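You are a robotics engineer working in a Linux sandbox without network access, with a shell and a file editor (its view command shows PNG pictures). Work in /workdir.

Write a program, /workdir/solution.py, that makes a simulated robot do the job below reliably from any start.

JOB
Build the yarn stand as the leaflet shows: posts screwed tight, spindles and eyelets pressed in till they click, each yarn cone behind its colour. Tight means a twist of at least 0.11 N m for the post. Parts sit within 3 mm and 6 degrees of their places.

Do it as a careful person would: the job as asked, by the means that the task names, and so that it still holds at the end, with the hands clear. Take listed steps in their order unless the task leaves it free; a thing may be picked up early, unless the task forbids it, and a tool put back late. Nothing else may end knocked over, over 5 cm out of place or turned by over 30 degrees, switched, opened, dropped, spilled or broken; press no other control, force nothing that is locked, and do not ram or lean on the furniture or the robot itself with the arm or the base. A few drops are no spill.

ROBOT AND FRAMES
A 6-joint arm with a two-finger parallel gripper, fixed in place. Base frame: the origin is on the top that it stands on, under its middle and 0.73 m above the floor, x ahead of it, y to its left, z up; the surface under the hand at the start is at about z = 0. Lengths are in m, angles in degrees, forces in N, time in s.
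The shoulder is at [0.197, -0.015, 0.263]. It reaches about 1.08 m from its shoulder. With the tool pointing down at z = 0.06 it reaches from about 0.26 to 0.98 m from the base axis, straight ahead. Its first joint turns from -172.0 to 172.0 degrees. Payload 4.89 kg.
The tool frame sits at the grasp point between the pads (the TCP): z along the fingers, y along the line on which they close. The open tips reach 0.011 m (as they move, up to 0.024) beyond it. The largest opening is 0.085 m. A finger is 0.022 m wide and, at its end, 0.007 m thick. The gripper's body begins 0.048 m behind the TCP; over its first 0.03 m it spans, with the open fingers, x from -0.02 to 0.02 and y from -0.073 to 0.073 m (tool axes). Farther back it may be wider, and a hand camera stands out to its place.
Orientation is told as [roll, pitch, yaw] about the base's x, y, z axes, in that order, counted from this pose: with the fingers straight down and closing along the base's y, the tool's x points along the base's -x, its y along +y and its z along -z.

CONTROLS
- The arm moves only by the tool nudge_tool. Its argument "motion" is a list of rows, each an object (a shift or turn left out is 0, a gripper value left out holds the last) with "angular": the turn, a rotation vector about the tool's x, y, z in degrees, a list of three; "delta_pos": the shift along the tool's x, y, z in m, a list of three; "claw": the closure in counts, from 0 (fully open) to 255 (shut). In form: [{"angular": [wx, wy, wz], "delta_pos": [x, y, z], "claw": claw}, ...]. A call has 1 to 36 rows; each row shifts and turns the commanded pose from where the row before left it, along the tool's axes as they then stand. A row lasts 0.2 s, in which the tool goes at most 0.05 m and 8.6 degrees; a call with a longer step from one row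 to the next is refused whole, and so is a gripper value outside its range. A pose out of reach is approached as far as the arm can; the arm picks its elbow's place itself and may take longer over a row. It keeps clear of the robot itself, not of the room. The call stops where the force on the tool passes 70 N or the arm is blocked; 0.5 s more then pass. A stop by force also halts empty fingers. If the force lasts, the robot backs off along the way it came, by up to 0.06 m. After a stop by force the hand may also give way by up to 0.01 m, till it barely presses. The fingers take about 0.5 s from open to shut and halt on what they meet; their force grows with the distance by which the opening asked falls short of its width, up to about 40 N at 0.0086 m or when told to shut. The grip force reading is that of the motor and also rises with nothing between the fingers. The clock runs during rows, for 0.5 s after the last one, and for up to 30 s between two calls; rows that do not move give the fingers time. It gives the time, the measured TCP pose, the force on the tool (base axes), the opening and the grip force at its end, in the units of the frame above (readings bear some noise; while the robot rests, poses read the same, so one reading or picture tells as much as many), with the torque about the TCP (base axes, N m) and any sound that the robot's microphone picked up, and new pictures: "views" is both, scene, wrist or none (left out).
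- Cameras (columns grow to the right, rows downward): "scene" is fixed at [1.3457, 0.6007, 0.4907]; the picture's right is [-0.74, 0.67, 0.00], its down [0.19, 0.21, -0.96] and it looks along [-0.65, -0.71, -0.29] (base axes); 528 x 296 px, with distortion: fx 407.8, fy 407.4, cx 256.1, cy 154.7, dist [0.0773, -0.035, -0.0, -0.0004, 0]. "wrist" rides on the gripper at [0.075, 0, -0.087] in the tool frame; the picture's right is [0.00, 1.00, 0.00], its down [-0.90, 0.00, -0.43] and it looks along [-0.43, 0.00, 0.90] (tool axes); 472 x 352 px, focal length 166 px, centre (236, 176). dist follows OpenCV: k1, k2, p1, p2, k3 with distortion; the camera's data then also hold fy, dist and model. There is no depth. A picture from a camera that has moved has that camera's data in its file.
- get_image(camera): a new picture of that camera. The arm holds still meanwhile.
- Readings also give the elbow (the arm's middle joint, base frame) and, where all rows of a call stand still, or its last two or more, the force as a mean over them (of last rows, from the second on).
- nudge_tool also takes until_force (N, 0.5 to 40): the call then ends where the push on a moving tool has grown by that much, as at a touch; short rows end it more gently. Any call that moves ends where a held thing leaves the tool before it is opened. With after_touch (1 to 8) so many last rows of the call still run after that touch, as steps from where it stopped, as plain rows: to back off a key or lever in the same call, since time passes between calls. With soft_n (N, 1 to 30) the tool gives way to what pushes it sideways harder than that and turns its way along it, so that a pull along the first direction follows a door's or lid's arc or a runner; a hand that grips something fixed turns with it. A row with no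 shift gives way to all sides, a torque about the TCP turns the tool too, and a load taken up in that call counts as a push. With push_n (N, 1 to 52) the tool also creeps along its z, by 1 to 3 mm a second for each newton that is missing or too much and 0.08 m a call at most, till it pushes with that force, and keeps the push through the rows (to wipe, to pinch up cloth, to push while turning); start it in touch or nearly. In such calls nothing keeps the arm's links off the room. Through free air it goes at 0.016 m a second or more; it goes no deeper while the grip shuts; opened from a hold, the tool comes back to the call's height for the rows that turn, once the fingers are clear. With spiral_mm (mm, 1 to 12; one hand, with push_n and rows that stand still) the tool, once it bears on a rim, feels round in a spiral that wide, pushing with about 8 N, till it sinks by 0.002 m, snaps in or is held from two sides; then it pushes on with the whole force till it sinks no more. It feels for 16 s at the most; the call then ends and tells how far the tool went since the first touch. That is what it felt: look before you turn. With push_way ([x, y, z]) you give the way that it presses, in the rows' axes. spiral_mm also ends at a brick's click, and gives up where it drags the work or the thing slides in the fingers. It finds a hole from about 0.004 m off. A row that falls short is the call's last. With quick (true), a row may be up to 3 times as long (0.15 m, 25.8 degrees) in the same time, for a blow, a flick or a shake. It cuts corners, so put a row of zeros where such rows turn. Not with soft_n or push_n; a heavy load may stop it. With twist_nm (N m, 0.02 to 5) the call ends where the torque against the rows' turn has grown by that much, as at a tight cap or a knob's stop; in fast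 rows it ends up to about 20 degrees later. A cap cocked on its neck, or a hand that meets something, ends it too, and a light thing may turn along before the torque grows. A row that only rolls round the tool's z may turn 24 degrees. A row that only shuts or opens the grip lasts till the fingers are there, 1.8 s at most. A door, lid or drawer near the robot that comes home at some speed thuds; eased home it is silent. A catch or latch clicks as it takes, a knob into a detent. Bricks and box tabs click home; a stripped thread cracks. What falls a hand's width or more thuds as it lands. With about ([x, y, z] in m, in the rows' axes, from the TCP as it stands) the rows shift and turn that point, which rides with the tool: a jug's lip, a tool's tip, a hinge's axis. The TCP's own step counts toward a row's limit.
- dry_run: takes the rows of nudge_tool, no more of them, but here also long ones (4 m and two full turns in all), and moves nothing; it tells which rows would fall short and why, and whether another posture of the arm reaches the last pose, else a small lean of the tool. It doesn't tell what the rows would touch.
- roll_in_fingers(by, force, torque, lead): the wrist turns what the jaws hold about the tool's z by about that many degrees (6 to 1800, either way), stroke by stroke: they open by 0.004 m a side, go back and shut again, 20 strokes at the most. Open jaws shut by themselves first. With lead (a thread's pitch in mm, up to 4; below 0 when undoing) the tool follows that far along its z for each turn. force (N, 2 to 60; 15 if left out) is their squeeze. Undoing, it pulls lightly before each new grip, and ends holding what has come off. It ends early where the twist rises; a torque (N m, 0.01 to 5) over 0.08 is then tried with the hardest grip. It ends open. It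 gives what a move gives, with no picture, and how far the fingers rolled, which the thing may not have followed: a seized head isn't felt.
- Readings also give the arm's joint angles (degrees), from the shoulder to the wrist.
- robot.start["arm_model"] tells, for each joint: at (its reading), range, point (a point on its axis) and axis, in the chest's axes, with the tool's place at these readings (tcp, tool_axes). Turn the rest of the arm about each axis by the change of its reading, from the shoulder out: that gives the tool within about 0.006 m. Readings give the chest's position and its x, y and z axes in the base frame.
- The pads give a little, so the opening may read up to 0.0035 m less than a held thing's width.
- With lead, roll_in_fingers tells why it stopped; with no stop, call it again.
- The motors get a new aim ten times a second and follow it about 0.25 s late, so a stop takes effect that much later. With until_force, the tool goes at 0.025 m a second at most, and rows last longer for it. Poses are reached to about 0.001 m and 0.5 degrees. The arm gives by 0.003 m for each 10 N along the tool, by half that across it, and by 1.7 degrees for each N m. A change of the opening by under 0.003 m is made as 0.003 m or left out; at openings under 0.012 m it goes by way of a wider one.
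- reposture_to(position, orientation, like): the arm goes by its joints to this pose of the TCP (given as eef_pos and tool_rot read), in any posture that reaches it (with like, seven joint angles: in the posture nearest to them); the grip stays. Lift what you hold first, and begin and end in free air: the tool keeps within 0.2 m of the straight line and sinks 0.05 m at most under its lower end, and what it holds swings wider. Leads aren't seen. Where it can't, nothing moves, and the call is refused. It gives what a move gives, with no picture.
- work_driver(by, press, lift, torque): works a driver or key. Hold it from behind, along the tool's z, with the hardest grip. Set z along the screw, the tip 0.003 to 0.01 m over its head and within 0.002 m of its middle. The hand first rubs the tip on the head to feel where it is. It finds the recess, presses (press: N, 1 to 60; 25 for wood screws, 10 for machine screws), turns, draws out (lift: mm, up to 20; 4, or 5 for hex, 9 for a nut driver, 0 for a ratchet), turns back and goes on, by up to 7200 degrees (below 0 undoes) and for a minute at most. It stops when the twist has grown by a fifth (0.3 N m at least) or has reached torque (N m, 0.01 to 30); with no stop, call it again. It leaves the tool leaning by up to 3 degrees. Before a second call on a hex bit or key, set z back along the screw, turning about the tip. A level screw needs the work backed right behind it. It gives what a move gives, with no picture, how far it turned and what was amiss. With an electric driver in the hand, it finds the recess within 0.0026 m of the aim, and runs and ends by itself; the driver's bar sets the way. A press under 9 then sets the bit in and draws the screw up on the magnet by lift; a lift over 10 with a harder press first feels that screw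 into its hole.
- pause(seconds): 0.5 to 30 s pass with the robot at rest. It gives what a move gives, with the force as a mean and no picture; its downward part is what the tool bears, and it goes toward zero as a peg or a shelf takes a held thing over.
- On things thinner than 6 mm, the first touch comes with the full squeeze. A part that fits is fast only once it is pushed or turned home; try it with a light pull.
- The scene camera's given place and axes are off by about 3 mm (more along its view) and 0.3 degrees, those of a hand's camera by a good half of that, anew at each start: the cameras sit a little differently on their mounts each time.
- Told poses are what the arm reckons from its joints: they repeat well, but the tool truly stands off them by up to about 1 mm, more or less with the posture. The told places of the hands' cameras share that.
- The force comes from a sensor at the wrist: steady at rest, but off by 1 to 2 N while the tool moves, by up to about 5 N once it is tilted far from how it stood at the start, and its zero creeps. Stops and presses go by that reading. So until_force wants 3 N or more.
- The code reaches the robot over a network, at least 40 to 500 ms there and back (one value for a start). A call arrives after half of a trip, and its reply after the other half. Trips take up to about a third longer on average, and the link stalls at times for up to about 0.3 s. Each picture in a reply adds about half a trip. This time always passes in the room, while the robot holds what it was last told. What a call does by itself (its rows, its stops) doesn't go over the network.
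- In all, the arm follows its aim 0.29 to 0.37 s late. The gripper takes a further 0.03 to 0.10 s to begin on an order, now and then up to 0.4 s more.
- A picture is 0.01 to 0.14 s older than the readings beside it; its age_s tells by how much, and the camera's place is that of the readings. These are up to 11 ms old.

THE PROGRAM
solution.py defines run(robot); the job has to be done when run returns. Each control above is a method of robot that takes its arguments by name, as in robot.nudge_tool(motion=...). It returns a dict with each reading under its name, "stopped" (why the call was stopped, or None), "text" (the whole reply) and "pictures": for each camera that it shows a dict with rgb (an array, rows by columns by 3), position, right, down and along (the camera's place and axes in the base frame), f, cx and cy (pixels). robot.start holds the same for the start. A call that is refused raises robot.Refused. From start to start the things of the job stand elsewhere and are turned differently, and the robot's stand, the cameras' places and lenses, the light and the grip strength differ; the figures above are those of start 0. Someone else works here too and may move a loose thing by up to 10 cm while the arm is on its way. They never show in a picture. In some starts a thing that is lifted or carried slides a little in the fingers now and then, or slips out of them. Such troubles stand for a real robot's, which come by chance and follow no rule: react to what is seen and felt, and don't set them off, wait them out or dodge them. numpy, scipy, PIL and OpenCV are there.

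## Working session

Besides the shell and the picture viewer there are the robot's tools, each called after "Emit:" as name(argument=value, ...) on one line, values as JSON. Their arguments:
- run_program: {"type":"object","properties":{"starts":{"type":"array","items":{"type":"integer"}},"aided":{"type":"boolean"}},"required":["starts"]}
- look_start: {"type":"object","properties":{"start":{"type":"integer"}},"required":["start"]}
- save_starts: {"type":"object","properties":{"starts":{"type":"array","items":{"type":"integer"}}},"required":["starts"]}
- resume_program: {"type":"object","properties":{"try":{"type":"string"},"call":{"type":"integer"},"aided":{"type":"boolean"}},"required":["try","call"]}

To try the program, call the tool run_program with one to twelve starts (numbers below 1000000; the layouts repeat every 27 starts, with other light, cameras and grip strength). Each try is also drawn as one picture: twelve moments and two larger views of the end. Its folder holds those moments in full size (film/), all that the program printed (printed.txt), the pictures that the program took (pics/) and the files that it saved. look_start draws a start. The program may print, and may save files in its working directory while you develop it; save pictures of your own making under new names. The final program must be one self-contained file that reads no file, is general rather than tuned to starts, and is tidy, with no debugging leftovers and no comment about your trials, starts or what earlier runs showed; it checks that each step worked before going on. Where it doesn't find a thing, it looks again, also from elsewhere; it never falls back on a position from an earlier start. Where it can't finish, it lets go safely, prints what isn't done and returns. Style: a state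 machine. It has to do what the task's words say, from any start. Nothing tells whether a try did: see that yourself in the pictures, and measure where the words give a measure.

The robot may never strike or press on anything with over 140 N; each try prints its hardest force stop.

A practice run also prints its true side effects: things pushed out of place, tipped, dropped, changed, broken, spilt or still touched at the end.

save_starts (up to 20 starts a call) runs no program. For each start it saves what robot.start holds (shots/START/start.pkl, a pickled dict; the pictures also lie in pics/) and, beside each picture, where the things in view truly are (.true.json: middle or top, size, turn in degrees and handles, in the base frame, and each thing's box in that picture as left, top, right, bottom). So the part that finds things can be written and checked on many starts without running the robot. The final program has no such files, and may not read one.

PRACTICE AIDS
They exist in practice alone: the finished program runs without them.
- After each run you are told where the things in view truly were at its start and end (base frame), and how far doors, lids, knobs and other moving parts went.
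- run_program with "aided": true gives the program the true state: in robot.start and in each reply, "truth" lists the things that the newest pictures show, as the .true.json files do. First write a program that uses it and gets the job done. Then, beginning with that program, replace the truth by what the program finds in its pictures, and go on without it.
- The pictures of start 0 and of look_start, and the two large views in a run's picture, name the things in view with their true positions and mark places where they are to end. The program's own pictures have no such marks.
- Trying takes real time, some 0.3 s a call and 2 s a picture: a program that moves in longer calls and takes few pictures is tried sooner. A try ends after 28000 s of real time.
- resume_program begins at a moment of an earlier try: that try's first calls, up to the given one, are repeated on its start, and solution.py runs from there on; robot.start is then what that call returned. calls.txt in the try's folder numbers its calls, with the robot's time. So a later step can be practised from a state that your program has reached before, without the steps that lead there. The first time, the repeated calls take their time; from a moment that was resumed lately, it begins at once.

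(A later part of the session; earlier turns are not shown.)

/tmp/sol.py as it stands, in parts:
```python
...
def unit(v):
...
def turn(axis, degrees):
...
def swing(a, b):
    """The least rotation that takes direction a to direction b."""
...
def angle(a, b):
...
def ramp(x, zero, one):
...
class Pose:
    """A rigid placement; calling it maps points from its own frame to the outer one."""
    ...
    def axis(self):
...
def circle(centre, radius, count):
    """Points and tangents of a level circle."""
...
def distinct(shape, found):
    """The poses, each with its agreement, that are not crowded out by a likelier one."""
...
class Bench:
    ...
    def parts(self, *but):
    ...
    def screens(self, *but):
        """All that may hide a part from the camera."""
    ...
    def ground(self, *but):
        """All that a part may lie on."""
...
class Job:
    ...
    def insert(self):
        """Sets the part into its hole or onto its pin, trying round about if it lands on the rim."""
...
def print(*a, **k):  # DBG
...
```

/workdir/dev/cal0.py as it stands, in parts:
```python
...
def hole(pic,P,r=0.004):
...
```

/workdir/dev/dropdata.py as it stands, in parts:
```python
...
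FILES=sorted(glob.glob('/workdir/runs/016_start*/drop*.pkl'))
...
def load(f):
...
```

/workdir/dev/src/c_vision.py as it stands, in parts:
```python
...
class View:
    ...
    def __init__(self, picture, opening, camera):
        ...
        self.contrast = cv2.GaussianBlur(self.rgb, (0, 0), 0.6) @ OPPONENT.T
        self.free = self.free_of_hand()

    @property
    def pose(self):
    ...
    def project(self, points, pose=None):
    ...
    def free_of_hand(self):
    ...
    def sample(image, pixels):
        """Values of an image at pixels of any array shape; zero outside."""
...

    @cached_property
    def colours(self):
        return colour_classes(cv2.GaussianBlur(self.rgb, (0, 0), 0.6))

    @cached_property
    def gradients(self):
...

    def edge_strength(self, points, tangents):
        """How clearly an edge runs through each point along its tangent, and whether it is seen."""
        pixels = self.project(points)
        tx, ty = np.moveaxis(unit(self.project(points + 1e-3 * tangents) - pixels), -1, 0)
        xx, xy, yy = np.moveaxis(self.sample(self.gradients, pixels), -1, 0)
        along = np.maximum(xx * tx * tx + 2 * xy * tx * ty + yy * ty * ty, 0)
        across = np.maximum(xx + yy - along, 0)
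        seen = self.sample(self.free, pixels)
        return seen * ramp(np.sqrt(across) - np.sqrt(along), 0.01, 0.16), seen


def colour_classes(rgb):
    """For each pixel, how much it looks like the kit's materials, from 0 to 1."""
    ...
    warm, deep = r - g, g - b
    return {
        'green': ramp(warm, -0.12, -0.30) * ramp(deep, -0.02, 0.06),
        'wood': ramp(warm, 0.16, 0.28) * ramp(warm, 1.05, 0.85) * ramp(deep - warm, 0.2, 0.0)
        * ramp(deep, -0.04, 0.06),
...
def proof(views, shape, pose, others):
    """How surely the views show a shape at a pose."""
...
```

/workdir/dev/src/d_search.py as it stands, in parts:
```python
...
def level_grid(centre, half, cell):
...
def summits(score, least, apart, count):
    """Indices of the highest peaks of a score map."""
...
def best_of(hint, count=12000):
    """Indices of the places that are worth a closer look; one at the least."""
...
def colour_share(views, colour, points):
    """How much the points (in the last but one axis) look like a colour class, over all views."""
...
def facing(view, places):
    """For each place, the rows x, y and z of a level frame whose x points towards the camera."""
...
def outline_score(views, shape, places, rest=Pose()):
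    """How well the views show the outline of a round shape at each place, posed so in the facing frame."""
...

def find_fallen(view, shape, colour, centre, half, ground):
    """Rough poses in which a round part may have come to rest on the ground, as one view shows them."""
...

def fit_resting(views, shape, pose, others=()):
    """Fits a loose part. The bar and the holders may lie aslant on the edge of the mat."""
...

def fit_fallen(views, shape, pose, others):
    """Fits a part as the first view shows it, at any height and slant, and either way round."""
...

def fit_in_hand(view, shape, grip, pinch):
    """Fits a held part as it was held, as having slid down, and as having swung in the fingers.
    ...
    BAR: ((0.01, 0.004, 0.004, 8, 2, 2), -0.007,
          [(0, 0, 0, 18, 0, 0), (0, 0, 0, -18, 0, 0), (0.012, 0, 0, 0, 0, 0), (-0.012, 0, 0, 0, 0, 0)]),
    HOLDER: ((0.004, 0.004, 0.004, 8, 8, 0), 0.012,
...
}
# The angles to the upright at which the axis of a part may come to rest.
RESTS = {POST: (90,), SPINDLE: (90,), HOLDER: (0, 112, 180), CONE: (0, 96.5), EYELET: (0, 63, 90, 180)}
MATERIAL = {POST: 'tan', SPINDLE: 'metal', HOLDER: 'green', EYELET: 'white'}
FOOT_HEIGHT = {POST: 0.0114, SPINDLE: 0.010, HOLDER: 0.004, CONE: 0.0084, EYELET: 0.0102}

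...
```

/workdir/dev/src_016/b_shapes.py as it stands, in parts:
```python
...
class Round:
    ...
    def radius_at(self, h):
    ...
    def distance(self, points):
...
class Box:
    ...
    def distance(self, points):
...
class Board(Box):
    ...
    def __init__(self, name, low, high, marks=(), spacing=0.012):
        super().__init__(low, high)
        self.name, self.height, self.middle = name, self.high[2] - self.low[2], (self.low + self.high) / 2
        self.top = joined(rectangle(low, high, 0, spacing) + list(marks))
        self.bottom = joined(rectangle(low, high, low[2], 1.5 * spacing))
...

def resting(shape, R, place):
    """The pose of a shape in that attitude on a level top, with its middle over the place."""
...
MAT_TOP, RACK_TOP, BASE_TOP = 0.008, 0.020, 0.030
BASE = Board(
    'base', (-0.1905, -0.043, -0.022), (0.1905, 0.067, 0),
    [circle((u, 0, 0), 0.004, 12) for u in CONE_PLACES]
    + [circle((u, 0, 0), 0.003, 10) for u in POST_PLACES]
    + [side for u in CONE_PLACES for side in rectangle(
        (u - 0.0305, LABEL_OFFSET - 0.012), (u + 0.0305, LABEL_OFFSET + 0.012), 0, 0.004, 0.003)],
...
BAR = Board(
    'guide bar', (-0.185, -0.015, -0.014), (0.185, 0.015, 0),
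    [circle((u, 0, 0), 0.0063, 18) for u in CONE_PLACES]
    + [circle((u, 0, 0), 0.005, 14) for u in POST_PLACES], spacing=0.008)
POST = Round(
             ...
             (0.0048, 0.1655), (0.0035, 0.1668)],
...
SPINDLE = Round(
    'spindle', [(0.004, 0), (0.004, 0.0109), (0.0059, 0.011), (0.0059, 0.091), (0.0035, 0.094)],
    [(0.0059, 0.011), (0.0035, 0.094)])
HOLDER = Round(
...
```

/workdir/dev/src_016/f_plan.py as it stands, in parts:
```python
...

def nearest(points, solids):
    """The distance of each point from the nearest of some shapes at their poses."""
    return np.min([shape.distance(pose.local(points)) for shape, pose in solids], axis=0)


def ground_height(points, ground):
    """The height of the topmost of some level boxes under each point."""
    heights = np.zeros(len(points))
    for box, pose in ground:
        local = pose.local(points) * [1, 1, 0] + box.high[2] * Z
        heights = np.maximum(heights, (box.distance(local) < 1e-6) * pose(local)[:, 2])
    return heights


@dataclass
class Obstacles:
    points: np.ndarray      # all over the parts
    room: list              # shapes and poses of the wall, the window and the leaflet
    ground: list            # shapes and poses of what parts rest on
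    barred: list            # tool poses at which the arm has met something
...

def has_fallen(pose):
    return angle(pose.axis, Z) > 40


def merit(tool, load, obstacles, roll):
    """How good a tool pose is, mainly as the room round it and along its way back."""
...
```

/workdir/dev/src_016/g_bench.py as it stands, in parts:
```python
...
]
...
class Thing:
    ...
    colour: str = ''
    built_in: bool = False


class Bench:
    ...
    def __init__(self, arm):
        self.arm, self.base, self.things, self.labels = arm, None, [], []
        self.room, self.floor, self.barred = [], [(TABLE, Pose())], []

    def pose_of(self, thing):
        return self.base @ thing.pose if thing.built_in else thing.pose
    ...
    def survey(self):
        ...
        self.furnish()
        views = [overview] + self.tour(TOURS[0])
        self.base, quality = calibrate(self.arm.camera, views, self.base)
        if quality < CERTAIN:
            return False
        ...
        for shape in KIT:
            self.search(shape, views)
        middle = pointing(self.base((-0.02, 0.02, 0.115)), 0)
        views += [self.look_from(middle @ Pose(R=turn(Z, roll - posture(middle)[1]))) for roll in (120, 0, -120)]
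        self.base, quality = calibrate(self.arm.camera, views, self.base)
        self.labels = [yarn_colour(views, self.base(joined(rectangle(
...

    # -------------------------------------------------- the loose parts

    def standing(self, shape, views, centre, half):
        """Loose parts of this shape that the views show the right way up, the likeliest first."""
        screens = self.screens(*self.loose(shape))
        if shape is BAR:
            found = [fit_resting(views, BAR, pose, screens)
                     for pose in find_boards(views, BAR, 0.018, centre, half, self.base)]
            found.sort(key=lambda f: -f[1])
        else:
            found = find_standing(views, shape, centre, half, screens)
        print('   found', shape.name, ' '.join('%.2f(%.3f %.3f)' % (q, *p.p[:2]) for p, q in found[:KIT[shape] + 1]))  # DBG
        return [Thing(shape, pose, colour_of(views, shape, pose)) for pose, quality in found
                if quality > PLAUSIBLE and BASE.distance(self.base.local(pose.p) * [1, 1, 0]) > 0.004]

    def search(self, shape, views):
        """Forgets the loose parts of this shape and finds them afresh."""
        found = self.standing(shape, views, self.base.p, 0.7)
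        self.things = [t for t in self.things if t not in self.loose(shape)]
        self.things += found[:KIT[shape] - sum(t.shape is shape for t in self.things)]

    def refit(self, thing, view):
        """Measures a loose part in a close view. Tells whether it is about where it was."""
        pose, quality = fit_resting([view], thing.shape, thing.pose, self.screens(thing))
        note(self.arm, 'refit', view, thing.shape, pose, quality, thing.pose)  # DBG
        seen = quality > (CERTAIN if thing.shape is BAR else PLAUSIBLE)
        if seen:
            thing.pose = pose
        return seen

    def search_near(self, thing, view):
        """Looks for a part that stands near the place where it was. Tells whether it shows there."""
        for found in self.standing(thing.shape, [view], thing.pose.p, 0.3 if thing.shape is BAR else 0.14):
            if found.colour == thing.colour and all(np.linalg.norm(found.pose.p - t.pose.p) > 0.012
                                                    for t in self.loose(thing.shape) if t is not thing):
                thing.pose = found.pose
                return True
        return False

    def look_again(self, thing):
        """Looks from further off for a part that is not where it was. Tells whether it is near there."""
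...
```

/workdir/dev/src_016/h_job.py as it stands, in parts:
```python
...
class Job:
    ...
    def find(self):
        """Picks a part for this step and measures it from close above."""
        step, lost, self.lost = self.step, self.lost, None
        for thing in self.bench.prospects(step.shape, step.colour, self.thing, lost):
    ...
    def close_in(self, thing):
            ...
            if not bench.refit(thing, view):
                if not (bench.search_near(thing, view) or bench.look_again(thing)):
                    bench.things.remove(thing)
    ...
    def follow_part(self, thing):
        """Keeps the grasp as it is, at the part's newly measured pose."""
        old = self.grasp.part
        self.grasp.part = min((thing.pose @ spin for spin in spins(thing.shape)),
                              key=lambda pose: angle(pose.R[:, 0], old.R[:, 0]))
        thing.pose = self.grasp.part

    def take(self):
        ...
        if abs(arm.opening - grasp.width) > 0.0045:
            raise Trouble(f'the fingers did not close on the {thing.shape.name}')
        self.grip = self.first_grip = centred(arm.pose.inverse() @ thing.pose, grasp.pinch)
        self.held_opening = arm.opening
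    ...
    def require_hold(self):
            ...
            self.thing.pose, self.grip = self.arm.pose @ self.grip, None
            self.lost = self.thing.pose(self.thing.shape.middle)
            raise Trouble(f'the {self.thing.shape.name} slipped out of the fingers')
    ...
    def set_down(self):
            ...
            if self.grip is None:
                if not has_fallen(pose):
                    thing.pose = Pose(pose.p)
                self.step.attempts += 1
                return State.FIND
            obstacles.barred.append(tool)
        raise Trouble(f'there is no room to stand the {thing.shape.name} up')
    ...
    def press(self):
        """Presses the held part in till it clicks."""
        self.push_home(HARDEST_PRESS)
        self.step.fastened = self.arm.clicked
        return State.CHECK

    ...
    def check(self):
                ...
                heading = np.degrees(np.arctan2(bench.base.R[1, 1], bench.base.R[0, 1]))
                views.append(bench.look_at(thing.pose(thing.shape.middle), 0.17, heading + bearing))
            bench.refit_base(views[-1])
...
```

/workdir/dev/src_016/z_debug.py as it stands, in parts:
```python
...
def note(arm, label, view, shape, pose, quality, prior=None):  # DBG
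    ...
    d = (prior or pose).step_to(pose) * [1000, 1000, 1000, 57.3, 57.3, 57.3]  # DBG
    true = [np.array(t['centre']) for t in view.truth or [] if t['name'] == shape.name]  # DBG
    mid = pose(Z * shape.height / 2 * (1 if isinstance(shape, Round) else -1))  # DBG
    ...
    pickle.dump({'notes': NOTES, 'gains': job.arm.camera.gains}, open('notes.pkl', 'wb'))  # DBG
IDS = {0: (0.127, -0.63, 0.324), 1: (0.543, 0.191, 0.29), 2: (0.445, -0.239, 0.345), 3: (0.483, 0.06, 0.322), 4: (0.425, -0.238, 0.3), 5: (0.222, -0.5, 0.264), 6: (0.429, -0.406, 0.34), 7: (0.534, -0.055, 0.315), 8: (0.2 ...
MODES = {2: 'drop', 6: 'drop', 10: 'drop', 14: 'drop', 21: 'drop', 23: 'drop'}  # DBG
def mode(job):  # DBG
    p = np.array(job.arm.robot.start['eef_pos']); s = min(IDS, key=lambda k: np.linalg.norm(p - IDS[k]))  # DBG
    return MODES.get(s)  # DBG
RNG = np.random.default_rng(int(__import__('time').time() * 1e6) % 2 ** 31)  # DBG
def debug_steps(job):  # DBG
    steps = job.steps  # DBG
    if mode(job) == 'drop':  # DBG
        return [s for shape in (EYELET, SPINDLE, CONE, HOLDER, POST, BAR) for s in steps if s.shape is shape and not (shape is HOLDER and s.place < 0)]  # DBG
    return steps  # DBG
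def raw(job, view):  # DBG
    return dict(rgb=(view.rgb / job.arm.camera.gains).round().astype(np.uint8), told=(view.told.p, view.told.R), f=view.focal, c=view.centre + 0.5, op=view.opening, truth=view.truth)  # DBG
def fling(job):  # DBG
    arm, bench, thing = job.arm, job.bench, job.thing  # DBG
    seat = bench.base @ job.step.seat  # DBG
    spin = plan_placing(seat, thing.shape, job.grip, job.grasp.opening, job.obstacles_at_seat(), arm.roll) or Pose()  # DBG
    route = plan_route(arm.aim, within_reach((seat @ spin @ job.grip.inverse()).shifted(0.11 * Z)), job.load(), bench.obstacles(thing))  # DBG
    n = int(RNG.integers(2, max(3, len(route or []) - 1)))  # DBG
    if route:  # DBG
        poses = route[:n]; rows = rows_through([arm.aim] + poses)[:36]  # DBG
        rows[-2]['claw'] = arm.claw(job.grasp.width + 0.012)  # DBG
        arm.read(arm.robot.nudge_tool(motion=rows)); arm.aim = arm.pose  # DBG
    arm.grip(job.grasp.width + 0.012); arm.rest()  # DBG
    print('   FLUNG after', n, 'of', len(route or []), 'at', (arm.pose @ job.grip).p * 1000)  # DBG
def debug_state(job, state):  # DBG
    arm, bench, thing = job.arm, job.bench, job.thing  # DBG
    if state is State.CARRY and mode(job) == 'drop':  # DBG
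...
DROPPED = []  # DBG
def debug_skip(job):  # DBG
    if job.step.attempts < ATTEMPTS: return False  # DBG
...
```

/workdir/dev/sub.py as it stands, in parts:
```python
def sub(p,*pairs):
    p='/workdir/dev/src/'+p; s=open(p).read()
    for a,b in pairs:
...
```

```bash
cd /workdir/dev; cat > /tmp/e1.py <<'EOF'
import sys; sys.path.insert(0,'/workdir/dev')
from sub import *
# ground helpers move to the shapes
cut('f_plan.py','def nearest(points','@dataclass\nclass Obstacles','')
sub('b_shapes.py',
("def resting(",'''def nearest(points, solids):
    """The distance of each point from the nearest of some shapes at their poses."""
    return np.min([shape.distance(pose.local(points)) for shape, pose in solids], axis=0)


def ground_height(points, ground):
    """The height of the topmost of some level boxes under each point."""
    heights = np.zeros(points.shape[:-1])
    for box, pose in ground:
        local = pose.local(points) * [1, 1, 0] + box.high[2] * Z
        heights = np.maximum(heights, (box.distance(local) < 1e-6) * pose(local)[..., 2])
    return heights


def has_fallen(pose):
    return angle(pose.axis, Z) > 40


def resting('''),
("(0.0059, 0.011), (0.0059, 0.091), (0.0035, 0.094)],","(0.0059, 0.011), (0.0059, 0.0885), (0.0035, 0.094)],"))
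sub('f_plan.py',('''def has_fallen(pose):
    return angle(pose.axis, Z) > 40


''',''))
sub('c_vision.py',
("""        self.free = self.free_of_hand()
""","""        self.free = self.free_of_hand()
        self.colours = colour_classes(cv2.GaussianBlur(self.rgb, (0, 0), 0.6))
"""),
('''    @cached_property
    def colours(self):
        return colour_classes(cv2.GaussianBlur(self.rgb, (0, 0), 0.6))

''','''    def leave_out(self, solids):
        """Takes the pixels that these shapes cover out of account."""
        for shape, pose in solids:
            points = pose(shape.skin)
            corners = np.round(self.project(points[self.pose.local(points)[:, 2] > 0.02])).astype(np.int32)
            if len(corners):
                cv2.fillConvexPoly(self.free, cv2.convexHull(corners), 0)

    def compare(self, earlier):
        """Marks as new what differs from an earlier picture that was taken from the same place."""
        rays = np.array([(x, y, 1) for x in (-0.6, 0.6) for y in (-0.4, 0.4)]) @ self.pose.R.T
        corners = self.pose.p + rays * (RACK_TOP - self.pose.p[2]) / rays[:, 2:]
        warp = cv2.getPerspectiveTransform(*(np.float32(v.project(corners)) for v in (earlier, self)))
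        now, before = (np.log(cv2.GaussianBlur(v.rgb, (0, 0), 0.8) + 25) for v in (self, earlier))
        before = cv2.warpPerspective(before, warp, tuple(self.size), borderMode=cv2.BORDER_REPLICATE)
        before += np.median((now - before)[self.free > 0], axis=0)
        cross = cv2.getStructuringElement(cv2.MORPH_CROSS, (3, 3))
        beyond = now - np.clip(now, cv2.erode(before, cross), cv2.dilate(before, cross))
        self.colours['new'] = ramp(cv2.dilate(np.abs(beyond).max(axis=-1), cross), 0.025, 0.07)

'''),
('''    def edge_strength(self, points, tangents):
        """How clearly an edge runs through each point along its tangent, and whether it is seen."""
        pixels = self.project(points)
        tx, ty = np.moveaxis(unit(self.project(points + 1e-3 * tangents) - pixels), -1, 0)
        xx, xy, yy = np.moveaxis(self.sample(self.gradients, pixels), -1, 0)
        along = np.maximum(xx * tx * tx + 2 * xy * tx * ty + yy * ty * ty, 0)
        across = np.maximum(xx + yy - along, 0)
        seen = self.sample(self.free, pixels)
        return seen * ramp(np.sqrt(across) - np.sqrt(along), 0.01, 0.16), seen
''','''    def slopes(self, points, tangents):
        """How fast the picture changes across and along a tangent at each point, and whether it is seen."""
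        pixels = self.project(points)
        tx, ty = np.moveaxis(unit(self.project(points + 1e-3 * tangents) - pixels), -1, 0)
        xx, xy, yy = np.moveaxis(self.sample(self.gradients, pixels), -1, 0)
        along = np.maximum(xx * tx * tx + 2 * xy * tx * ty + yy * ty * ty, 0)
        return np.sqrt(np.maximum(xx + yy - along, 0)), np.sqrt(along), self.sample(self.free, pixels)

    def edge_strength(self, points, tangents):
        """How clearly an edge runs through each point along its tangent, and whether it is seen."""
        across, along, seen = self.slopes(points, tangents)
        return seen * ramp(across - along, 0.01, 0.16), seen
'''),
("""    return {
        'green'""","""    return {
        'new': np.ones_like(warm),
        'green'"""))
cut('d_search.py','def find_fallen','def fit_resting','')
cut('d_search.py','def fit_fallen','def fit_in_hand','')
sub('d_search.py',("""# The angles to the upright at which the axis of a part may come to rest.
RESTS = {POST: (90,), SPINDLE: (90,), HOLDER: (0, 112, 180), CONE: (0, 96.5), EYELET: (0, 63, 90, 180)}
MATERIAL = {POST: 'tan', SPINDLE: 'metal', HOLDER: 'green', EYELET: 'white'}
""",""),
("(0, 0, 0, 18, 0, 0), (0, 0, 0, -18, 0, 0), (0.012, 0, 0, 0, 0, 0), (-0.012, 0, 0, 0, 0, 0)","(0, 0, 0, 18, 0, 0), (0, 0, 0, -18, 0, 0), (0.012, 0, 0, 0, 0, 0), (-0.012, 0, 0, 0, 0, 0)"))
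open('/workdir/dev/src/d_strays.py','w').write('''

# ---------------------------------------------------------------- parts that have fallen

# The angles to the upright at which the axis of a part may come to rest.
RESTS = {POST: (90,), SPINDLE: (90,), HOLDER: (0, 112, 180), CONE: (0, 96.5), EYELET: (0, 63, 90, 180)}
MATERIAL = {POST: 'tan', SPINDLE: 'metal', HOLDER: 'green', EYELET: 'white'}


def inner_points(shape):
    """Points that lie well inside the outline of a round shape, seen from any side."""
    heights = np.linspace(0.2, 0.8, 6) * shape.height
    return np.array([circle(h * Z, 0.5 * shape.radius_at(h), 3)[0][i % 3] for i, h in enumerate(heights)])


def likeness(views, colour, points):
    """How far the points show that colour, and something that was not there before."""
    return ramp(colour_share(views, colour, points), 0.05, 0.55) * ramp(colour_share(views, 'new', points), 0.1, 0.7)


def find_leads(view, shape, colour, centre, half, ground):
    """Rough poses in which a round part may have come to rest, as one view shows them, with scores."""
    cell = 0.002 if shape.radius < 0.015 else 0.003
    grid = level_grid(centre, half, cell)
    places = grid.reshape(-1, 3)
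    places[:, 2] = ground_height(places, ground)
    core = circle(min(shape.radius, 0.015) * Z, 0.4 * shape.radius, 4)[0]
    likely = best_of(likeness([view], colour, places[:, None] + core), 20000)
    rim, tangents = circle(core[0, 2] * Z, 0.85 * shape.radius, 16)
    likely = likely[best_of(view.edge_strength(places[likely, None] + rim, tangents)[0].max(axis=1), 5000)]
    places, frames = places[likely], facing(view, places[likely])

    step = np.degrees(0.007 / np.hypot(shape.height / 2, shape.radius))
    rests = [resting(shape, turn(Z, heading) @ turn(Y, lean), np.zeros(3)) for lean in RESTS[shape]
             for heading in (np.arange(0, 360, step) if lean % 180 else [0])]
    scores = np.array([outline_score([view], shape, places, rest)
                       * likeness([view], colour, places[:, None] + rest(inner_points(shape)) @ frames)
                       for rest in rests])
    best, index = np.zeros(grid.shape[:2]), np.zeros(grid.shape[:2], int)
    best.flat[likely], index.flat[likely] = scores.max(axis=0), np.arange(len(likely))
    return [(Pose(places[index[i]], frames[index[i]].T) @ rests[np.argmax(scores[:, index[i]])], best[i])
            for i in summits(best, 0.08, int(0.012 / cell), 6)]


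def sunk(shape, pose, ground):
    """How deep a part at that pose would reach into the ground."""
    return max(-nearest(pose(shape.skin), ground).min(), 0)


def fit_matt(views, shape, pose, others, ground):
    """Fits a part as the first view shows it, at any height and slant, and either way round."""
    middle = pose(shape.middle)
    ray = unit(views[0].pose.p - middle)
    side = unit(np.cross(pose.axis + 1e-3 * X, ray))

    def fitted(centre, R, reaches):
        found = fit(views, shape, Pose(centre - R @ shape.middle, R), (0.005, 0.005, 0.005, 10, 10, 0),
                    others, reaches, shape.height / 2)[0]
        return found, proof(views, shape, found, others) - 30 * max(sunk(shape, found, ground) - 0.003, 0)

    turns = [turn(side, a) for a in (0, 16, -16, 34, -34)] + [turn(np.cross(side, pose.axis), a) for a in (24, -24)]
    best = max((fitted(middle + rise * ray / ray[2], R @ pose.R, (5, 3, 2))
                for rise in (0, 0.010, 0.020, -0.009) for R in turns), key=lambda f: f[1])[0]
    return max((fitted(best(shape.middle * slide), best.R @ turn(X, flip), (4, 3, 2, 1.5, 1.5))
                for flip in (0, 180) for slide in (1, 1.12, 0.88)), key=lambda f: f[1])


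class Shine:
    """The look of a lying spindle. Its flanks mirror the ground, so its outline is faint;
    but the picture is streaked within the outline, and plain just outside it."""

    def __init__(self):
        heights = np.r_[np.arange(-5, 18), np.arange(18, 80, 3), np.arange(80, 100)] / 1000
        h, s = (a.ravel() for a in np.meshgrid(heights, np.arange(-11, 12) / 1000))
        off = SPINDLE.distance(np.stack([s, 0 * s, h], axis=1)) - 0.0008
        h, s, off = h[off < 0.004], s[off < 0.004], off[off < 0.004]
        ends, outside = (h < 0.0008) | (h > 0.0932), ramp(off, 0.001, 0.002)
        inside = ramp(off, 0.0012, 0.0002) * (1 + (off > -0.0012)) * ~ends
        faces = (h == 0.011) * (np.abs(s) < 0.0061) + np.isin(h, (0, 0.094)) * (np.abs(s) < 0.0036)
        self.lengthwise = (inside - outside) * np.where((h > 0.0175) & (h < 0.0795), 2, 1)
        self.crosswise = 6 * faces - 0.5 * outside * ends
        self.along, self.aside = h[:, None] - SPINDLE.height / 2, s[:, None]

    def score(self, views, middles, axes):
        """How well the views show a spindle with each of these middles and axes."""
        total, count, worth = 0, 0, np.maximum(self.lengthwise, 0)
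        for view in views:
            sides = unit(np.cross(axes, view.pose.p - middles))
            points = middles[:, None] + self.along * axes[:, None] + self.aside * sides[:, None]
            across, along, seen = view.slopes(points, axes[:, None])
            total += (seen * ramp(across - 0.7 * along, 0.01, 0.08)) @ self.lengthwise
            total += (seen * ramp(along, 0.02, 0.16)) @ self.crosswise
            count += (0.3 + 0.7 * seen) @ worth
        return total / count

    @staticmethod
    def hovering(middles, axes, ground):
        """By how much the two halves of the spindle would miss resting on the ground."""
        h = np.linspace(0, SPINDLE.height, 16)
        points = middles[:, None] + (h[:, None] - SPINDLE.height / 2) * axes[:, None]
        gaps = points[..., 2] - SPINDLE.radius_at(h) - ground_height(points, ground)
        return np.abs(np.minimum(gaps.reshape(-1, 2, 8).min(axis=2), 0.006)).sum(axis=1)

    def fit(self, views, pose, spread, ground):
        """Draws poses round the best so far, ever more narrowly. Gives the best pose and its score."""
        draw = np.random.default_rng(0).multivariate_normal
        ends, scatter = pose([(0, 0, 0), SPINDLE.height * Z]).ravel(), np.diag(np.tile(spread, 2) ** 2)
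        for _ in range(12):
            tries = np.vstack([ends, draw(ends, scatter, 120)])
            middles, axes = (tries[:, :3] + tries[:, 3:]) / 2, unit(tries[:, 3:] - tries[:, :3])
            scores = self.score(views, middles, axes) - 10 * self.hovering(middles, axes, ground)
            order = np.argsort(-scores)
            steps = tries[order[:12]] - ends
            ends, scatter = ends + steps.mean(axis=0), 0.35 * scatter + 0.65 * steps.T @ steps / len(steps)
        best = order[0]
        return Pose(middles[best] - axes[best] * SPINDLE.height / 2, swing(Z, axes[best])), scores[best]


SHINE = Shine()


def fit_fallen(views, shape, pose, others, ground):
    """Fits a part from a lead in the first view. Gives its pose, and how surely it is there."""
    if shape is not SPINDLE:
        return fit_matt(views, shape, pose, others, ground)
    middle = pose(shape.middle)
    ray = unit(views[0].pose.p - middle)
    starts = [Pose(middle + rise * ray / ray[2], turn(unit(np.cross(pose.axis, Z)), tilt) @ pose.R)
              @ Pose(-shape.middle) for rise, tilt in ((0, 0), (0.012, 0), (0.03, 40), (0.03, -40))]
    best = max((SHINE.fit(views, start, (0.005, 0.005, 0.007), ground) for start in starts), key=lambda f: f[1])[0]
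    return max((SHINE.fit(views, best @ end, (0.002, 0.002, 0.002), ground)
                for end in (Pose(), Pose(shape.height * Z, turn(X, 180)))), key=lambda f: f[1])


def refit_fallen(views, shape, pose, others, ground):
    """Refines the pose of a fallen part. Also tells how surely the last view shows it there."""
    if shape is SPINDLE:
        pose = SHINE.fit(views, pose, (0.001, 0.001, 0.001), ground)[0]
        return pose, SHINE.score(views[-1:], pose(shape.middle)[None], pose.axis[None])[0]
    pose = fit(views, shape, pose, (0.002, 0.002, 0.002, 3, 3, 0), others, (2, 1.5, 1.5), shape.height / 2)[0]
    return pose, proof(views[-1:], shape, pose, others)
''')
EOF
python /tmp/e1.py; cat > t_close.py <<'EOF'
from dropdata import *
from multiprocessing import Pool
def one(f):
    d,shape,views,b=load(f)
    if shape is BAR or not d['true'] or (sys.argv[1:] and not any(a==d['name'] or a==shape.name.split()[-1] for a in sys.argv[1:])): return
    if (d['true'].get('tilt') or 0)<10 and shape is not EYELET: return
    c=np.array(d['true']['centre']); vs=views[1:]+views[:1]; t=time.time(); found=[]
    scr=b.screens(); g=b.ground()
    for v in vs: v.leave_out(b.parts())
    for k in (0,1):
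        order=[vs[k],vs[1-k],vs[2]]
        ps=find_leads(vs[k],shape,d['colour'] or MATERIAL[shape],c+[.004,-.003,0],0.025 if shape is not EYELET else .012,g)[:1]
        found+=[fit_fallen(order,shape,p,scr,g) for p,_ in ps]
    if not found: return print(d['name'],'no leads')
    found.sort(key=lambda f:-f[1]); p,q=found[0]
    print(d['name'].ljust(6),shape.name[:9].ljust(9),'%4.1fs'%(time.time()-t),'tilt',d['true'].get('tilt'),'%.0f'%angle(p.axis,Z),'err',np.round((p(shape.middle)-c)*1000,1),'q',' '.join('%.2f'%q for p,q in found),flush=True)
    return np.hstack([draw(v,[(shape,p)],size=170,label=d['name'],others=scr) for v in vs[:2]])
with Pool(2) as P: ims=[i for i in P.map(one,FILES,1) if i is not None]
cv2.imwrite('v.png',tile(ims,4))
EOF
timeout 570 python t_close.py spindle holder eyelet | sort -k2,3
```

```text
2.04   cone hold  2.8s tilt 29 165 err [-4.7  9.  -2.5] q 0.39 0.37
6.04   cone hold  2.4s tilt 18 15 err [ 2.9 -6.1  0.7] q 0.42 0.33
2.14   eyelet     4.5s tilt 180 179 err [-0.3  0.7 -1.1] q 0.72 0.72
6.14   eyelet     5.1s tilt 90 92 err [0.3 0.1 0.5] q 0.70 0.40
6.11   spindle   10.0s tilt 99 99 err [-0.3 -0.2  0.5] q 0.90 0.90
2.13   spindle   10.1s tilt 90 90 err [-1.2  0.4 -0.2] q 0.81 0.81
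6.12   spindle   10.3s tilt 104 103 err [ 0.4 -0.1 -0.8] q 0.79 0.79
2.10   spindle   10.8s tilt 90 90 err [ 0.7  0.6 -2.2] q 0.84 0.84
2.12   spindle   10.8s tilt 11 90 err [ 15.9   8.2 -32.3] q 0.52 0.51
6.10   spindle   11.0s tilt 104 103 err [-0.4  0.3 -1. ] q 0.78 0.78
6.13   spindle   11.8s tilt 90 92 err [-0.9 -0.4  1.3] q 0.91 0.91
10.04  cone hold  2.9s tilt 111 112 err [-0.1 -0.7  0.2] q 0.80 0.80
14.05  cone hold  4.4s tilt 111 112 err [-0.7  1.   0.6] q 0.88 0.87
23.14  eyelet     4.2s tilt 180 179 err [-0.  -0.2 -1. ] q 0.70 0.70
21.14  eyelet     4.5s tilt 0 165 err [ 0.9 -1.   8. ] q 0.56 0.53
10.17  eyelet     4.6s tilt 0 178 err [ 0.1 -0.3  7. ] q 0.52 0.50
23.15  eyelet     4.7s tilt 63 64 err [-0.1  0.1  0.7] q 0.73 0.59
23.16  eyelet     4.7s tilt 180 178 err [ 0.   0.2 -0.8] q 0.79 0.69
14.14  eyelet     4.8s tilt 0 1 err [-0.9  0.1 -0.5] q 0.75 0.75
10.11  spindle    9.9s tilt 101 99 err [ 1.2  1.2 -1.7] q 0.77 0.77
21.12  spindle   10.4s tilt 94 94 err [ 1.2 -0.8 -0. ] q 0.78 0.78
14.12  spindle   10.8s tilt 90 90 err [-1.6  0.5  0.3] q 0.89 0.89
14.13  spindle   11.2s tilt 42 42 err [0.9 0.4 1. ] q 0.74 0.74
```

```bash
cd /workdir/dev; cat > /tmp/t.py <<'EOF'
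import sys; sys.path.insert(0,'/workdir/dev')
from dropdata import *
for f in FILES:
    n=f.split('start')[1].replace('/drop','.')[:-4]
    if n not in ('6.04','2.04'): continue
    d,shape,views,b=load(f); c=np.array(d['true']['centre']); g=b.ground(); scr=b.screens(); vs=views[1:]+views[:1]
    print(n,[(t.shape.name,np.round(np.linalg.norm(t.pose.p-c),3)) for t in b.things if np.linalg.norm(t.pose.p-c)<.08])
    for k in (0,1):
        for p,s in find_leads(vs[k],shape,'green',c,0.025,g)[:3]:
            q=fit_fallen([vs[k],vs[1-k],vs[2]],shape,p,scr,g)
            print(k,'lead %.2f lean %.0f'%(s,angle(p.axis,Z)),np.round((p(shape.middle)-c)*1000),'->%.0f'%angle(q[0].axis,Z),np.round((q[0](shape.middle)-c)*1000),'%.2f sunk %.4f'%(q[1],sunk(shape,q[0],g)))
EOF
python /tmp/t.py
```

```text
2.04 [('cone holder', np.float64(0.057))]
0 lead 0.56 lean 180 [-4.  5. -8.] ->164 [-4.  9. -3.] 0.39 sunk 0.0009
0 lead 0.33 lean 112 [ 11.  -4. -12.] ->118 [10.  4.  2.] 0.32 sunk 0.0000
0 lead 0.30 lean 112 [ -7. -13. -12.] ->133 [ -4.  -6. -13.] 0.37 sunk 0.0059
1 lead 0.49 lean 112 [  5.   2. -12.] ->114 [ 0.  1. -4.] 0.35 sunk 0.0026
1 lead 0.44 lean 112 [  2.  17. -12.] ->155 [-3. 12. -6.] 0.38 sunk 0.0000
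1 lead 0.37 lean 180 [-10.  -7.   4.] ->143 [-9. -3.  1.] 0.29 sunk 0.0008
6.04 []
0 lead 0.59 lean 112 [ 5.  2. -8.] ->112 [ 0.  1. -4.] 0.37 sunk 0.0029
0 lead 0.37 lean 180 [-10.  -4.  -5.] ->158 [-7. -1. -2.] 0.37 sunk 0.0000
0 lead 0.34 lean 112 [ 11. -13.  -0.] ->104 [  5. -12.   8.] 0.35 sunk 0.0000
1 lead 0.52 lean 180 [ 5. -7. -5.] ->20 [ 4. -5. -1.] 0.41 sunk 0.0076
1 lead 0.37 lean 112 [-13.  -7.  -8.] ->139 [-4. -6. -1.] 0.38 sunk 0.0023
1 lead 0.31 lean 0 [-1.  8. -5.] ->30 [ 2.  1. -3.] 0.47 sunk 0.0064
```

```bash
cd /workdir/dev; cat > /tmp/e1.py <<'EOF'
import sys; sys.path.insert(0,'/workdir/dev')
from sub import *
sub('d_strays.py',
("HOLDER: (0, 112, 180), CONE: (0, 96.5), EYELET: (0, 63, 90, 180)}","HOLDER: (0, 22, 85, 112, 180), CONE: (0, 72, 96.5),\n         EYELET: (0, 30, 63, 90, 135, 180)}"),
('''    """How deep a part at that pose would reach into the ground."""
    return max(-nearest(pose(shape.skin), ground).min(), 0)
''','''    """How deep a part at that pose would reach into the ground; its pin may be in a hole."""
    return -nearest(pose(shape.skin[np.hypot(*shape.skin.T[:2]) > 0.0065]), ground).min(initial=0)
'''),
('''def fit_fallen(views, shape, pose, others, ground):
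    """Fits a part from a lead in the first view. Gives its pose, and how surely it is there."""
    if shape is not SPINDLE:
        return fit_matt(views, shape, pose, others, ground)
''','''def fit_fallen(views, shape, pose, others, ground):
    """Fits a part from a lead in the first view. Gives its pose, and how surely it is there."""
    if shape is not SPINDLE:
        return fit_matt(views, shape, pose, others, ground)
'''),
("""        return total / count
""","""        return total / count - 0.1
"""))
sub('g_bench.py',
("""    built_in: bool = False
""","""    quality: float = 0.0        # how surely the pictures showed it
    views: tuple = ()           # the close views of one that has fallen
    built_in: bool = False

    @property
    def middle(self):
        return self.pose(self.shape.middle)

    def is_at(self, other):
        return np.linalg.norm(self.middle - other.middle) < 0.012
"""),
("""        self.room, self.floor, self.barred = [], [(TABLE, Pose())], []
""","""        self.room, self.floor, self.barred = [], [(TABLE, Pose())], []
        self.album = []         # wide views of the table as it was at first
"""),
("""        views = [overview] + self.tour(TOURS[0])
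        self.base, quality = calibrate(self.arm.camera, views, self.base)
""","""        self.album = [overview] + self.tour(TOURS[0])
        self.base, quality = calibrate(self.arm.camera, self.album, self.base)
"""),
("""            self.search(shape, views)
        middle = pointing(self.base((-0.02, 0.02, 0.115)), 0)
        views += [self.look_from(middle @ Pose(R=turn(Z, roll - posture(middle)[1]))) for roll in (120, 0, -120)]
""","""            self.search(shape, self.album)
        middle = pointing(self.base((-0.02, 0.02, 0.115)), 0)
        views = self.album + [self.look_from(middle @ Pose(R=turn(Z, roll - posture(middle)[1])))
                              for roll in (120, 0, -120)]
"""))
cut('g_bench.py',"    # -------------------------------------------------- the loose parts",None,'''    # -------------------------------------------------- the loose parts

    def has_room(self, thing, *but):
        """Tells whether a part could be where it seems to be, for all else that is there."""
        solids = self.parts(thing, *but) + self.room + ROBOT + [(BASE, self.base)]
        return nearest(thing.middle[None], solids)[0] > 0.4 * min(thing.shape.radius, 0.01)

    def standing(self, shape, views, centre, half):
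        """Loose parts of this shape that the views show the right way up, the likeliest first."""
        screens = self.screens(*self.loose(shape))
        if shape is BAR:
            found = [fit_resting(views, BAR, pose, screens)
                     for pose in find_boards(views, BAR, 0.018, centre, half, self.base)]
            found.sort(key=lambda f: -f[1])
        else:
            found = find_standing(views, shape, centre, half, screens)
        things = [Thing(shape, pose, colour_of(views, shape, pose), quality) for pose, quality in found]
        print('   found', shape.name, ' '.join('%.2f(%.3f %.3f)%s' % (t.quality, *t.pose.p[:2], '' if self.has_room(t, *self.loose(shape)) else 'X') for t in things[:KIT[shape] + 2]))  # DBG
        return [t for t in things if t.quality > PLAUSIBLE and self.has_room(t, *self.loose(shape))
                and BASE.distance(self.base.local(t.pose.p) * [1, 1, 0]) > 0.004]

    def search(self, shape, views):
        """Forgets the loose parts of this shape and finds them afresh."""
        found = self.standing(shape, views, self.base.p, 0.7)
        self.things = [t for t in self.things if t not in self.loose(shape)]
        self.things += found[:KIT[shape] - sum(t.shape is shape for t in self.things)]

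    def refit(self, thing, view):
        """Measures a loose part in a close view. Tells whether it is about where it was."""
        if thing.views:
            view.leave_out(self.parts(thing))
            pose, quality = refit_fallen([*thing.views, view], thing.shape, thing.pose,
                                         self.screens(thing), self.ground(thing))
        else:
            pose, quality = fit_resting([view], thing.shape, thing.pose, self.screens(thing))
        note(self.arm, 'refit', view, thing.shape, pose, quality, thing.pose)  # DBG
        seen = quality > (CERTAIN if thing.shape is BAR else PLAUSIBLE)
        if seen:
            thing.pose = pose
        return seen

    def search_near(self, thing, view):
        """Looks for a part that stands near the place where it was. Tells whether it shows there."""
        for found in self.standing(thing.shape, [view], thing.pose.p, 0.3 if thing.shape is BAR else 0.14):
            if found.colour == thing.colour and found.quality > 0.5 \\
                    and not any(found.is_at(t) for t in self.loose(thing.shape) if t is not thing):
                thing.pose = found.pose
                return True
        return False

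    def look_again(self, thing, view):
        """Looks round about for a part that is not just where it was. Tells whether it is near there."""
        if thing.views:
            return self.examine(thing)
        return self.search_near(thing, view) or self.search_near(thing, self.look_at(thing.pose.p, 0.27))

    def examine(self, thing, *but):
        """Looks from three sides at a part that may lie any way up. Tells whether it is there."""
        shape, middle = thing.shape, thing.middle
        heading = np.degrees(np.arctan2(thing.pose.axis[1], thing.pose.axis[0]))
        views = [self.look_at(middle, 0.15 + 0.3 * shape.height, heading + side) for side in (90, 270, 0)]
        screens, ground, found = self.screens(thing, *but), self.ground(thing), []
        for view in views:
            view.leave_out(self.parts(thing, *but))
        for view in views:
            leads = find_leads(view, shape, thing.colour or MATERIAL[shape], middle, 0.02 + 0.2 * shape.height, ground)
            found += [fit_fallen([view] + [v for v in views if v is not view], shape, lead, screens, ground)
                      for lead, _ in leads[:1]]
        pose, quality = max(found, key=lambda f: f[1], default=(thing.pose, 0))
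        print('   examined', ' '.join('%.2f' % q for _, q in found), 'lean %.0f' % angle(pose.axis, Z), pose(shape.middle) * 1000)  # DBG
        for view in views: note(self.arm, 'examine', view, shape, pose, quality)  # DBG
        thing.pose, thing.quality, thing.views = pose, quality, tuple(views)
        if angle(pose.axis, Z) < 8:
            thing.pose, thing.views = Pose(thing.middle - shape.middle), ()
        return quality > CERTAIN and self.has_room(thing, *but)

    def take_stock(self, shape, colour, views):
        """Finds the standing parts of one kind afresh, then one that has strayed; gives that one, or None."""
        known, material = self.loose(shape), colour or MATERIAL.get(shape)
        self.search(shape, views)
        if shape is BAR:
            return None
        new = [t for t in self.loose(shape) if not any(t.is_at(old) for old in known)]
        leads = [(t.pose, 0.5 * t.quality) for t in new if t.colour == colour and 0 in RESTS[shape]]
        for view in views:
            view.leave_out(self.parts(*new))
        for view in views:
            leads += [(pose, score * likeness(views, material, pose(inner_points(shape))))
                      for pose, score in find_leads(view, shape, material, self.base.p, 0.6, self.ground())]
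        leads = [(pose, score) for pose, score in leads if self.has_room(Thing(shape, pose), *new)]
        print('   leads', ' '.join('%.2f(%.3f %.3f)' % (q, *p(shape.middle)[:2]) for p, q in distinct(shape, leads)[:6]))  # DBG
        for pose, score in distinct(shape, leads)[:4]:
            stray = Thing(shape, pose, colour)
            if score > 0.06 and self.examine(stray, *new):
                self.things = [t for t in self.things if t not in new] + [stray]
                room = KIT[shape] - sum(t.shape is shape for t in self.things)
                self.things += [t for t in new if self.has_room(t)][:max(room, 0)]
                return stray
        return next(iter(new), None)

    def revisit(self):
        """Takes the first wide views again, with what has changed since marked in them."""
        views = [self.look_from(old.tool) for old in self.album]
        for view, old in zip(views, self.album):
            view.compare(old)
        return views

    def prospects(self, shape, colour, first, lost):
        """Loose parts of one kind: the known ones, then those that ever wider searches bring up."""
        searches = [self.revisit] + [lambda tour=tour: self.tour(tour) for tour in TOURS[1:]]
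        for search in ([] if lost else [None]) + searches:
            if search:
                first = self.take_stock(shape, colour, search())
            yield from sorted((t for t in self.loose(shape) if t.colour == colour), key=lambda t: (
                t is not first, t.quality < CERTAIN, np.linalg.norm(t.pose.p - self.base.p)))
''')
sub('b_shapes.py',("""self.name, self.height, self.middle = name, self.high[2] - self.low[2], (self.low + self.high) / 2
""","""self.name, self.middle = name, (self.low + self.high) / 2
        _, self.radius, self.height = (self.high - self.low) * [1, 0.5, 1]
"""))
sub('h_job.py',
("if not (bench.search_near(thing, view) or bench.look_again(thing)):","if not bench.look_again(thing, view):"),
("step, lost, self.lost = self.step, self.lost, None","step, lost, self.lost = self.step, self.lost is not None, None"),
("""        old = self.grasp.part
        self.grasp.part = min((thing.pose @ spin for spin in spins(thing.shape)),
                              key=lambda pose: angle(pose.R[:, 0], old.R[:, 0]))
        thing.pose = self.grasp.part
""","""        old, new = self.grasp.part, thing.pose
        if thing.shape is BAR:
            new = min((new @ spin for spin in spins(BAR)), key=lambda pose: angle(pose.R[:, 0], old.R[:, 0]))
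        else:
            new = Pose(new.p, swing(old.axis, new.axis) @ old.R)
        self.grasp.part = thing.pose = new
"""),
("""                if not has_fallen(pose):
                    thing.pose = Pose(pose.p)
                self.step.attempts += 1
                return State.FIND
""","""                if not bench.examine(thing):
                    self.lost = thing.middle
                    raise Trouble(f'the {thing.shape.name} did not stay where it was put')
                self.step.attempts += 1
                return State.FIND
"""),
("""            raise Trouble(f'the fingers did not close on the {thing.shape.name}')
""","""            arm.grip(grasp.opening)
            arm.move(self.hover(thing, 0.025), stride=0.015)
            self.lost = thing.middle
            raise Trouble(f'the fingers did not close on the {thing.shape.name}')
"""),
("""        self.push_home(HARDEST_PRESS)
        self.step.fastened = self.arm.clicked
""","""        if angle(self.arm.aim.axis, -Z) < 37:
            self.push_home(HARDEST_PRESS)
        self.step.fastened = self.arm.clicked
"""),
("self.thing.pose(self.thing.shape.middle)","self.thing.middle"),("thing.pose(thing.shape.middle)","thing.middle"))
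cut('z_debug.py',"IDS = ","def debug_skip",'''IDS = {0: (0.127, -0.63, 0.324), 1: (0.543, 0.191, 0.29), 2: (0.445, -0.239, 0.345), 3: (0.483, 0.06, 0.322), 4: (0.425, -0.238, 0.3), 5: (0.222, -0.5, 0.264), 6: (0.429, -0.406, 0.34), 7: (0.534, -0.055, 0.315), 8: (0.295, -0.538, 0.26), 9: (0.513, -0.251, 0.317), 10: (0.168, -0.516, 0.328), 11: (0.516, -0.32, 0.337), 12: (0.13, -0.527, 0.294), 13: (0.588, 0.057, 0.311), 14: (0.485, -0.202, 0.304), 15: (0.554, -0.264, 0.35), 16: (0.448, 0.056, 0.335), 17: (0.438, -0.082, 0.318), 18: (0.443, -0.461, 0.297), 19: (0.235, -0.484, 0.325), 20: (0.512, -0.333, 0.292), 21: (0.43, -0.105, 0.276), 22: (0.253, -0.53, 0.309), 23: (0.511, -0.335, 0.352), 24: (0.574, -0.036, 0.333), 25: (0.49, -0.085, 0.32), 26: (0.32, -0.289, 0.312)}  # DBG
MODES = {}  # DBG
def mode(job):  # DBG
    p = np.array(job.arm.robot.start['eef_pos']); s = min(IDS, key=lambda k: np.linalg.norm(p - IDS[k]))  # DBG
    return MODES.get(s, '') if np.linalg.norm(p - IDS[s]) < 0.002 else ''  # DBG
RNG = np.random.default_rng(int(__import__('time').time() * 1e6) % 2 ** 31)  # DBG
LETTER = {POST: 'p', SPINDLE: 's', HOLDER: 'h', CONE: 'c', BAR: 'b', EYELET: 'e'}  # DBG
def debug_steps(job):  # DBG
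    m = mode(job)  # DBG
    return [s for s in job.steps if not m or LETTER[s.shape] in m.lower()]  # DBG
FLUNG = []  # DBG
def debug_state(job, state):  # DBG
    arm, bench, thing = job.arm, job.bench, job.thing  # DBG
    if state is State.CARRY and LETTER[thing.shape].upper() in mode(job) and job.step not in FLUNG:  # DBG
        FLUNG.append(job.step); seat = bench.base @ job.step.seat  # DBG
        spin = plan_placing(seat, thing.shape, job.grip, job.grasp.opening, job.obstacles_at_seat(), arm.roll) or Pose()  # DBG
        route = plan_route(arm.aim, within_reach((seat @ spin @ job.grip.inverse()).shifted(0.11 * Z)), job.load(), bench.obstacles(thing))  # DBG
        n = int(RNG.integers(7, 13))  # DBG
        if route:  # DBG
            rows = rows_through([arm.aim] + route[:n])  # DBG
            rows[-2]['claw'] = arm.claw(job.grasp.width + 0.012)  # DBG
            arm.read(arm.robot.nudge_tool(motion=rows)); arm.aim = arm.pose  # DBG
            arm.grip(job.grasp.width + 0.012); arm.rest()  # DBG
            print('   FLUNG after', n, 'of', len(route), 'at', (arm.pose @ job.grip).p * 1000)  # DBG
            arm.lost_hold = True; job.require_hold()  # DBG
    return state  # DBG
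''')
sub('z_debug.py',("MODES = {}","MODES = {2: 'Ps', 6: 'pS', 10: 'S', 14: 'sH', 21: 'shC', 23: 'pbE', 1: 'PS', 8: 'SH', 12: 'pbE', 15: 'sHC', 17: 'pshcbe', 19: 'Pb'}"),
("t['name'] == shape.name]","t['name'].endswith(shape.name)]"))
EOF
python /tmp/e1.py; timeout 570 python t_close.py holder eyelet | sort -k2,3; cd ..; python dev/build.py; python -c "import solution"; python -m pyflakes solution.py 2>&1 | head
```

```text
2.04   cone hold  3.4s tilt 29 28 err [ 0.2  0.5 -1.7] q 0.74 0.39
6.04   cone hold  3.6s tilt 18 18 err [-0.2 -0.3  0.6] q 0.87 0.87
2.14   eyelet     4.9s tilt 180 179 err [-0.3  0.7 -1.1] q 0.72 0.72
6.14   eyelet     5.3s tilt 90 92 err [0.3 0.1 0.5] q 0.70 0.37
10.04  cone hold  3.8s tilt 111 112 err [-0.1 -0.7  0.2] q 0.80 0.80
14.05  cone hold  4.8s tilt 111 112 err [-0.7  1.   0.6] q 0.88 0.87
23.14  eyelet     4.7s tilt 180 179 err [ 0.  -0.2 -1. ] q 0.70 0.70
14.14  eyelet     4.8s tilt 0 1 err [-1.   0.  -0.5] q 0.75 0.75
21.14  eyelet     5.0s tilt 0 2 err [ 1.2 -0.5 -0.1] q 0.69 0.69
10.17  eyelet     5.1s tilt 0 6 err [-0.2  0.3  0.4] q 0.59 0.59
23.16  eyelet     5.4s tilt 180 178 err [ 0.   0.2 -0.8] q 0.79 0.78
23.15  eyelet     5.5s tilt 63 64 err [-0.1  0.1  0.6] q 0.72 0.57
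python3.13: No module named pyflakes
```

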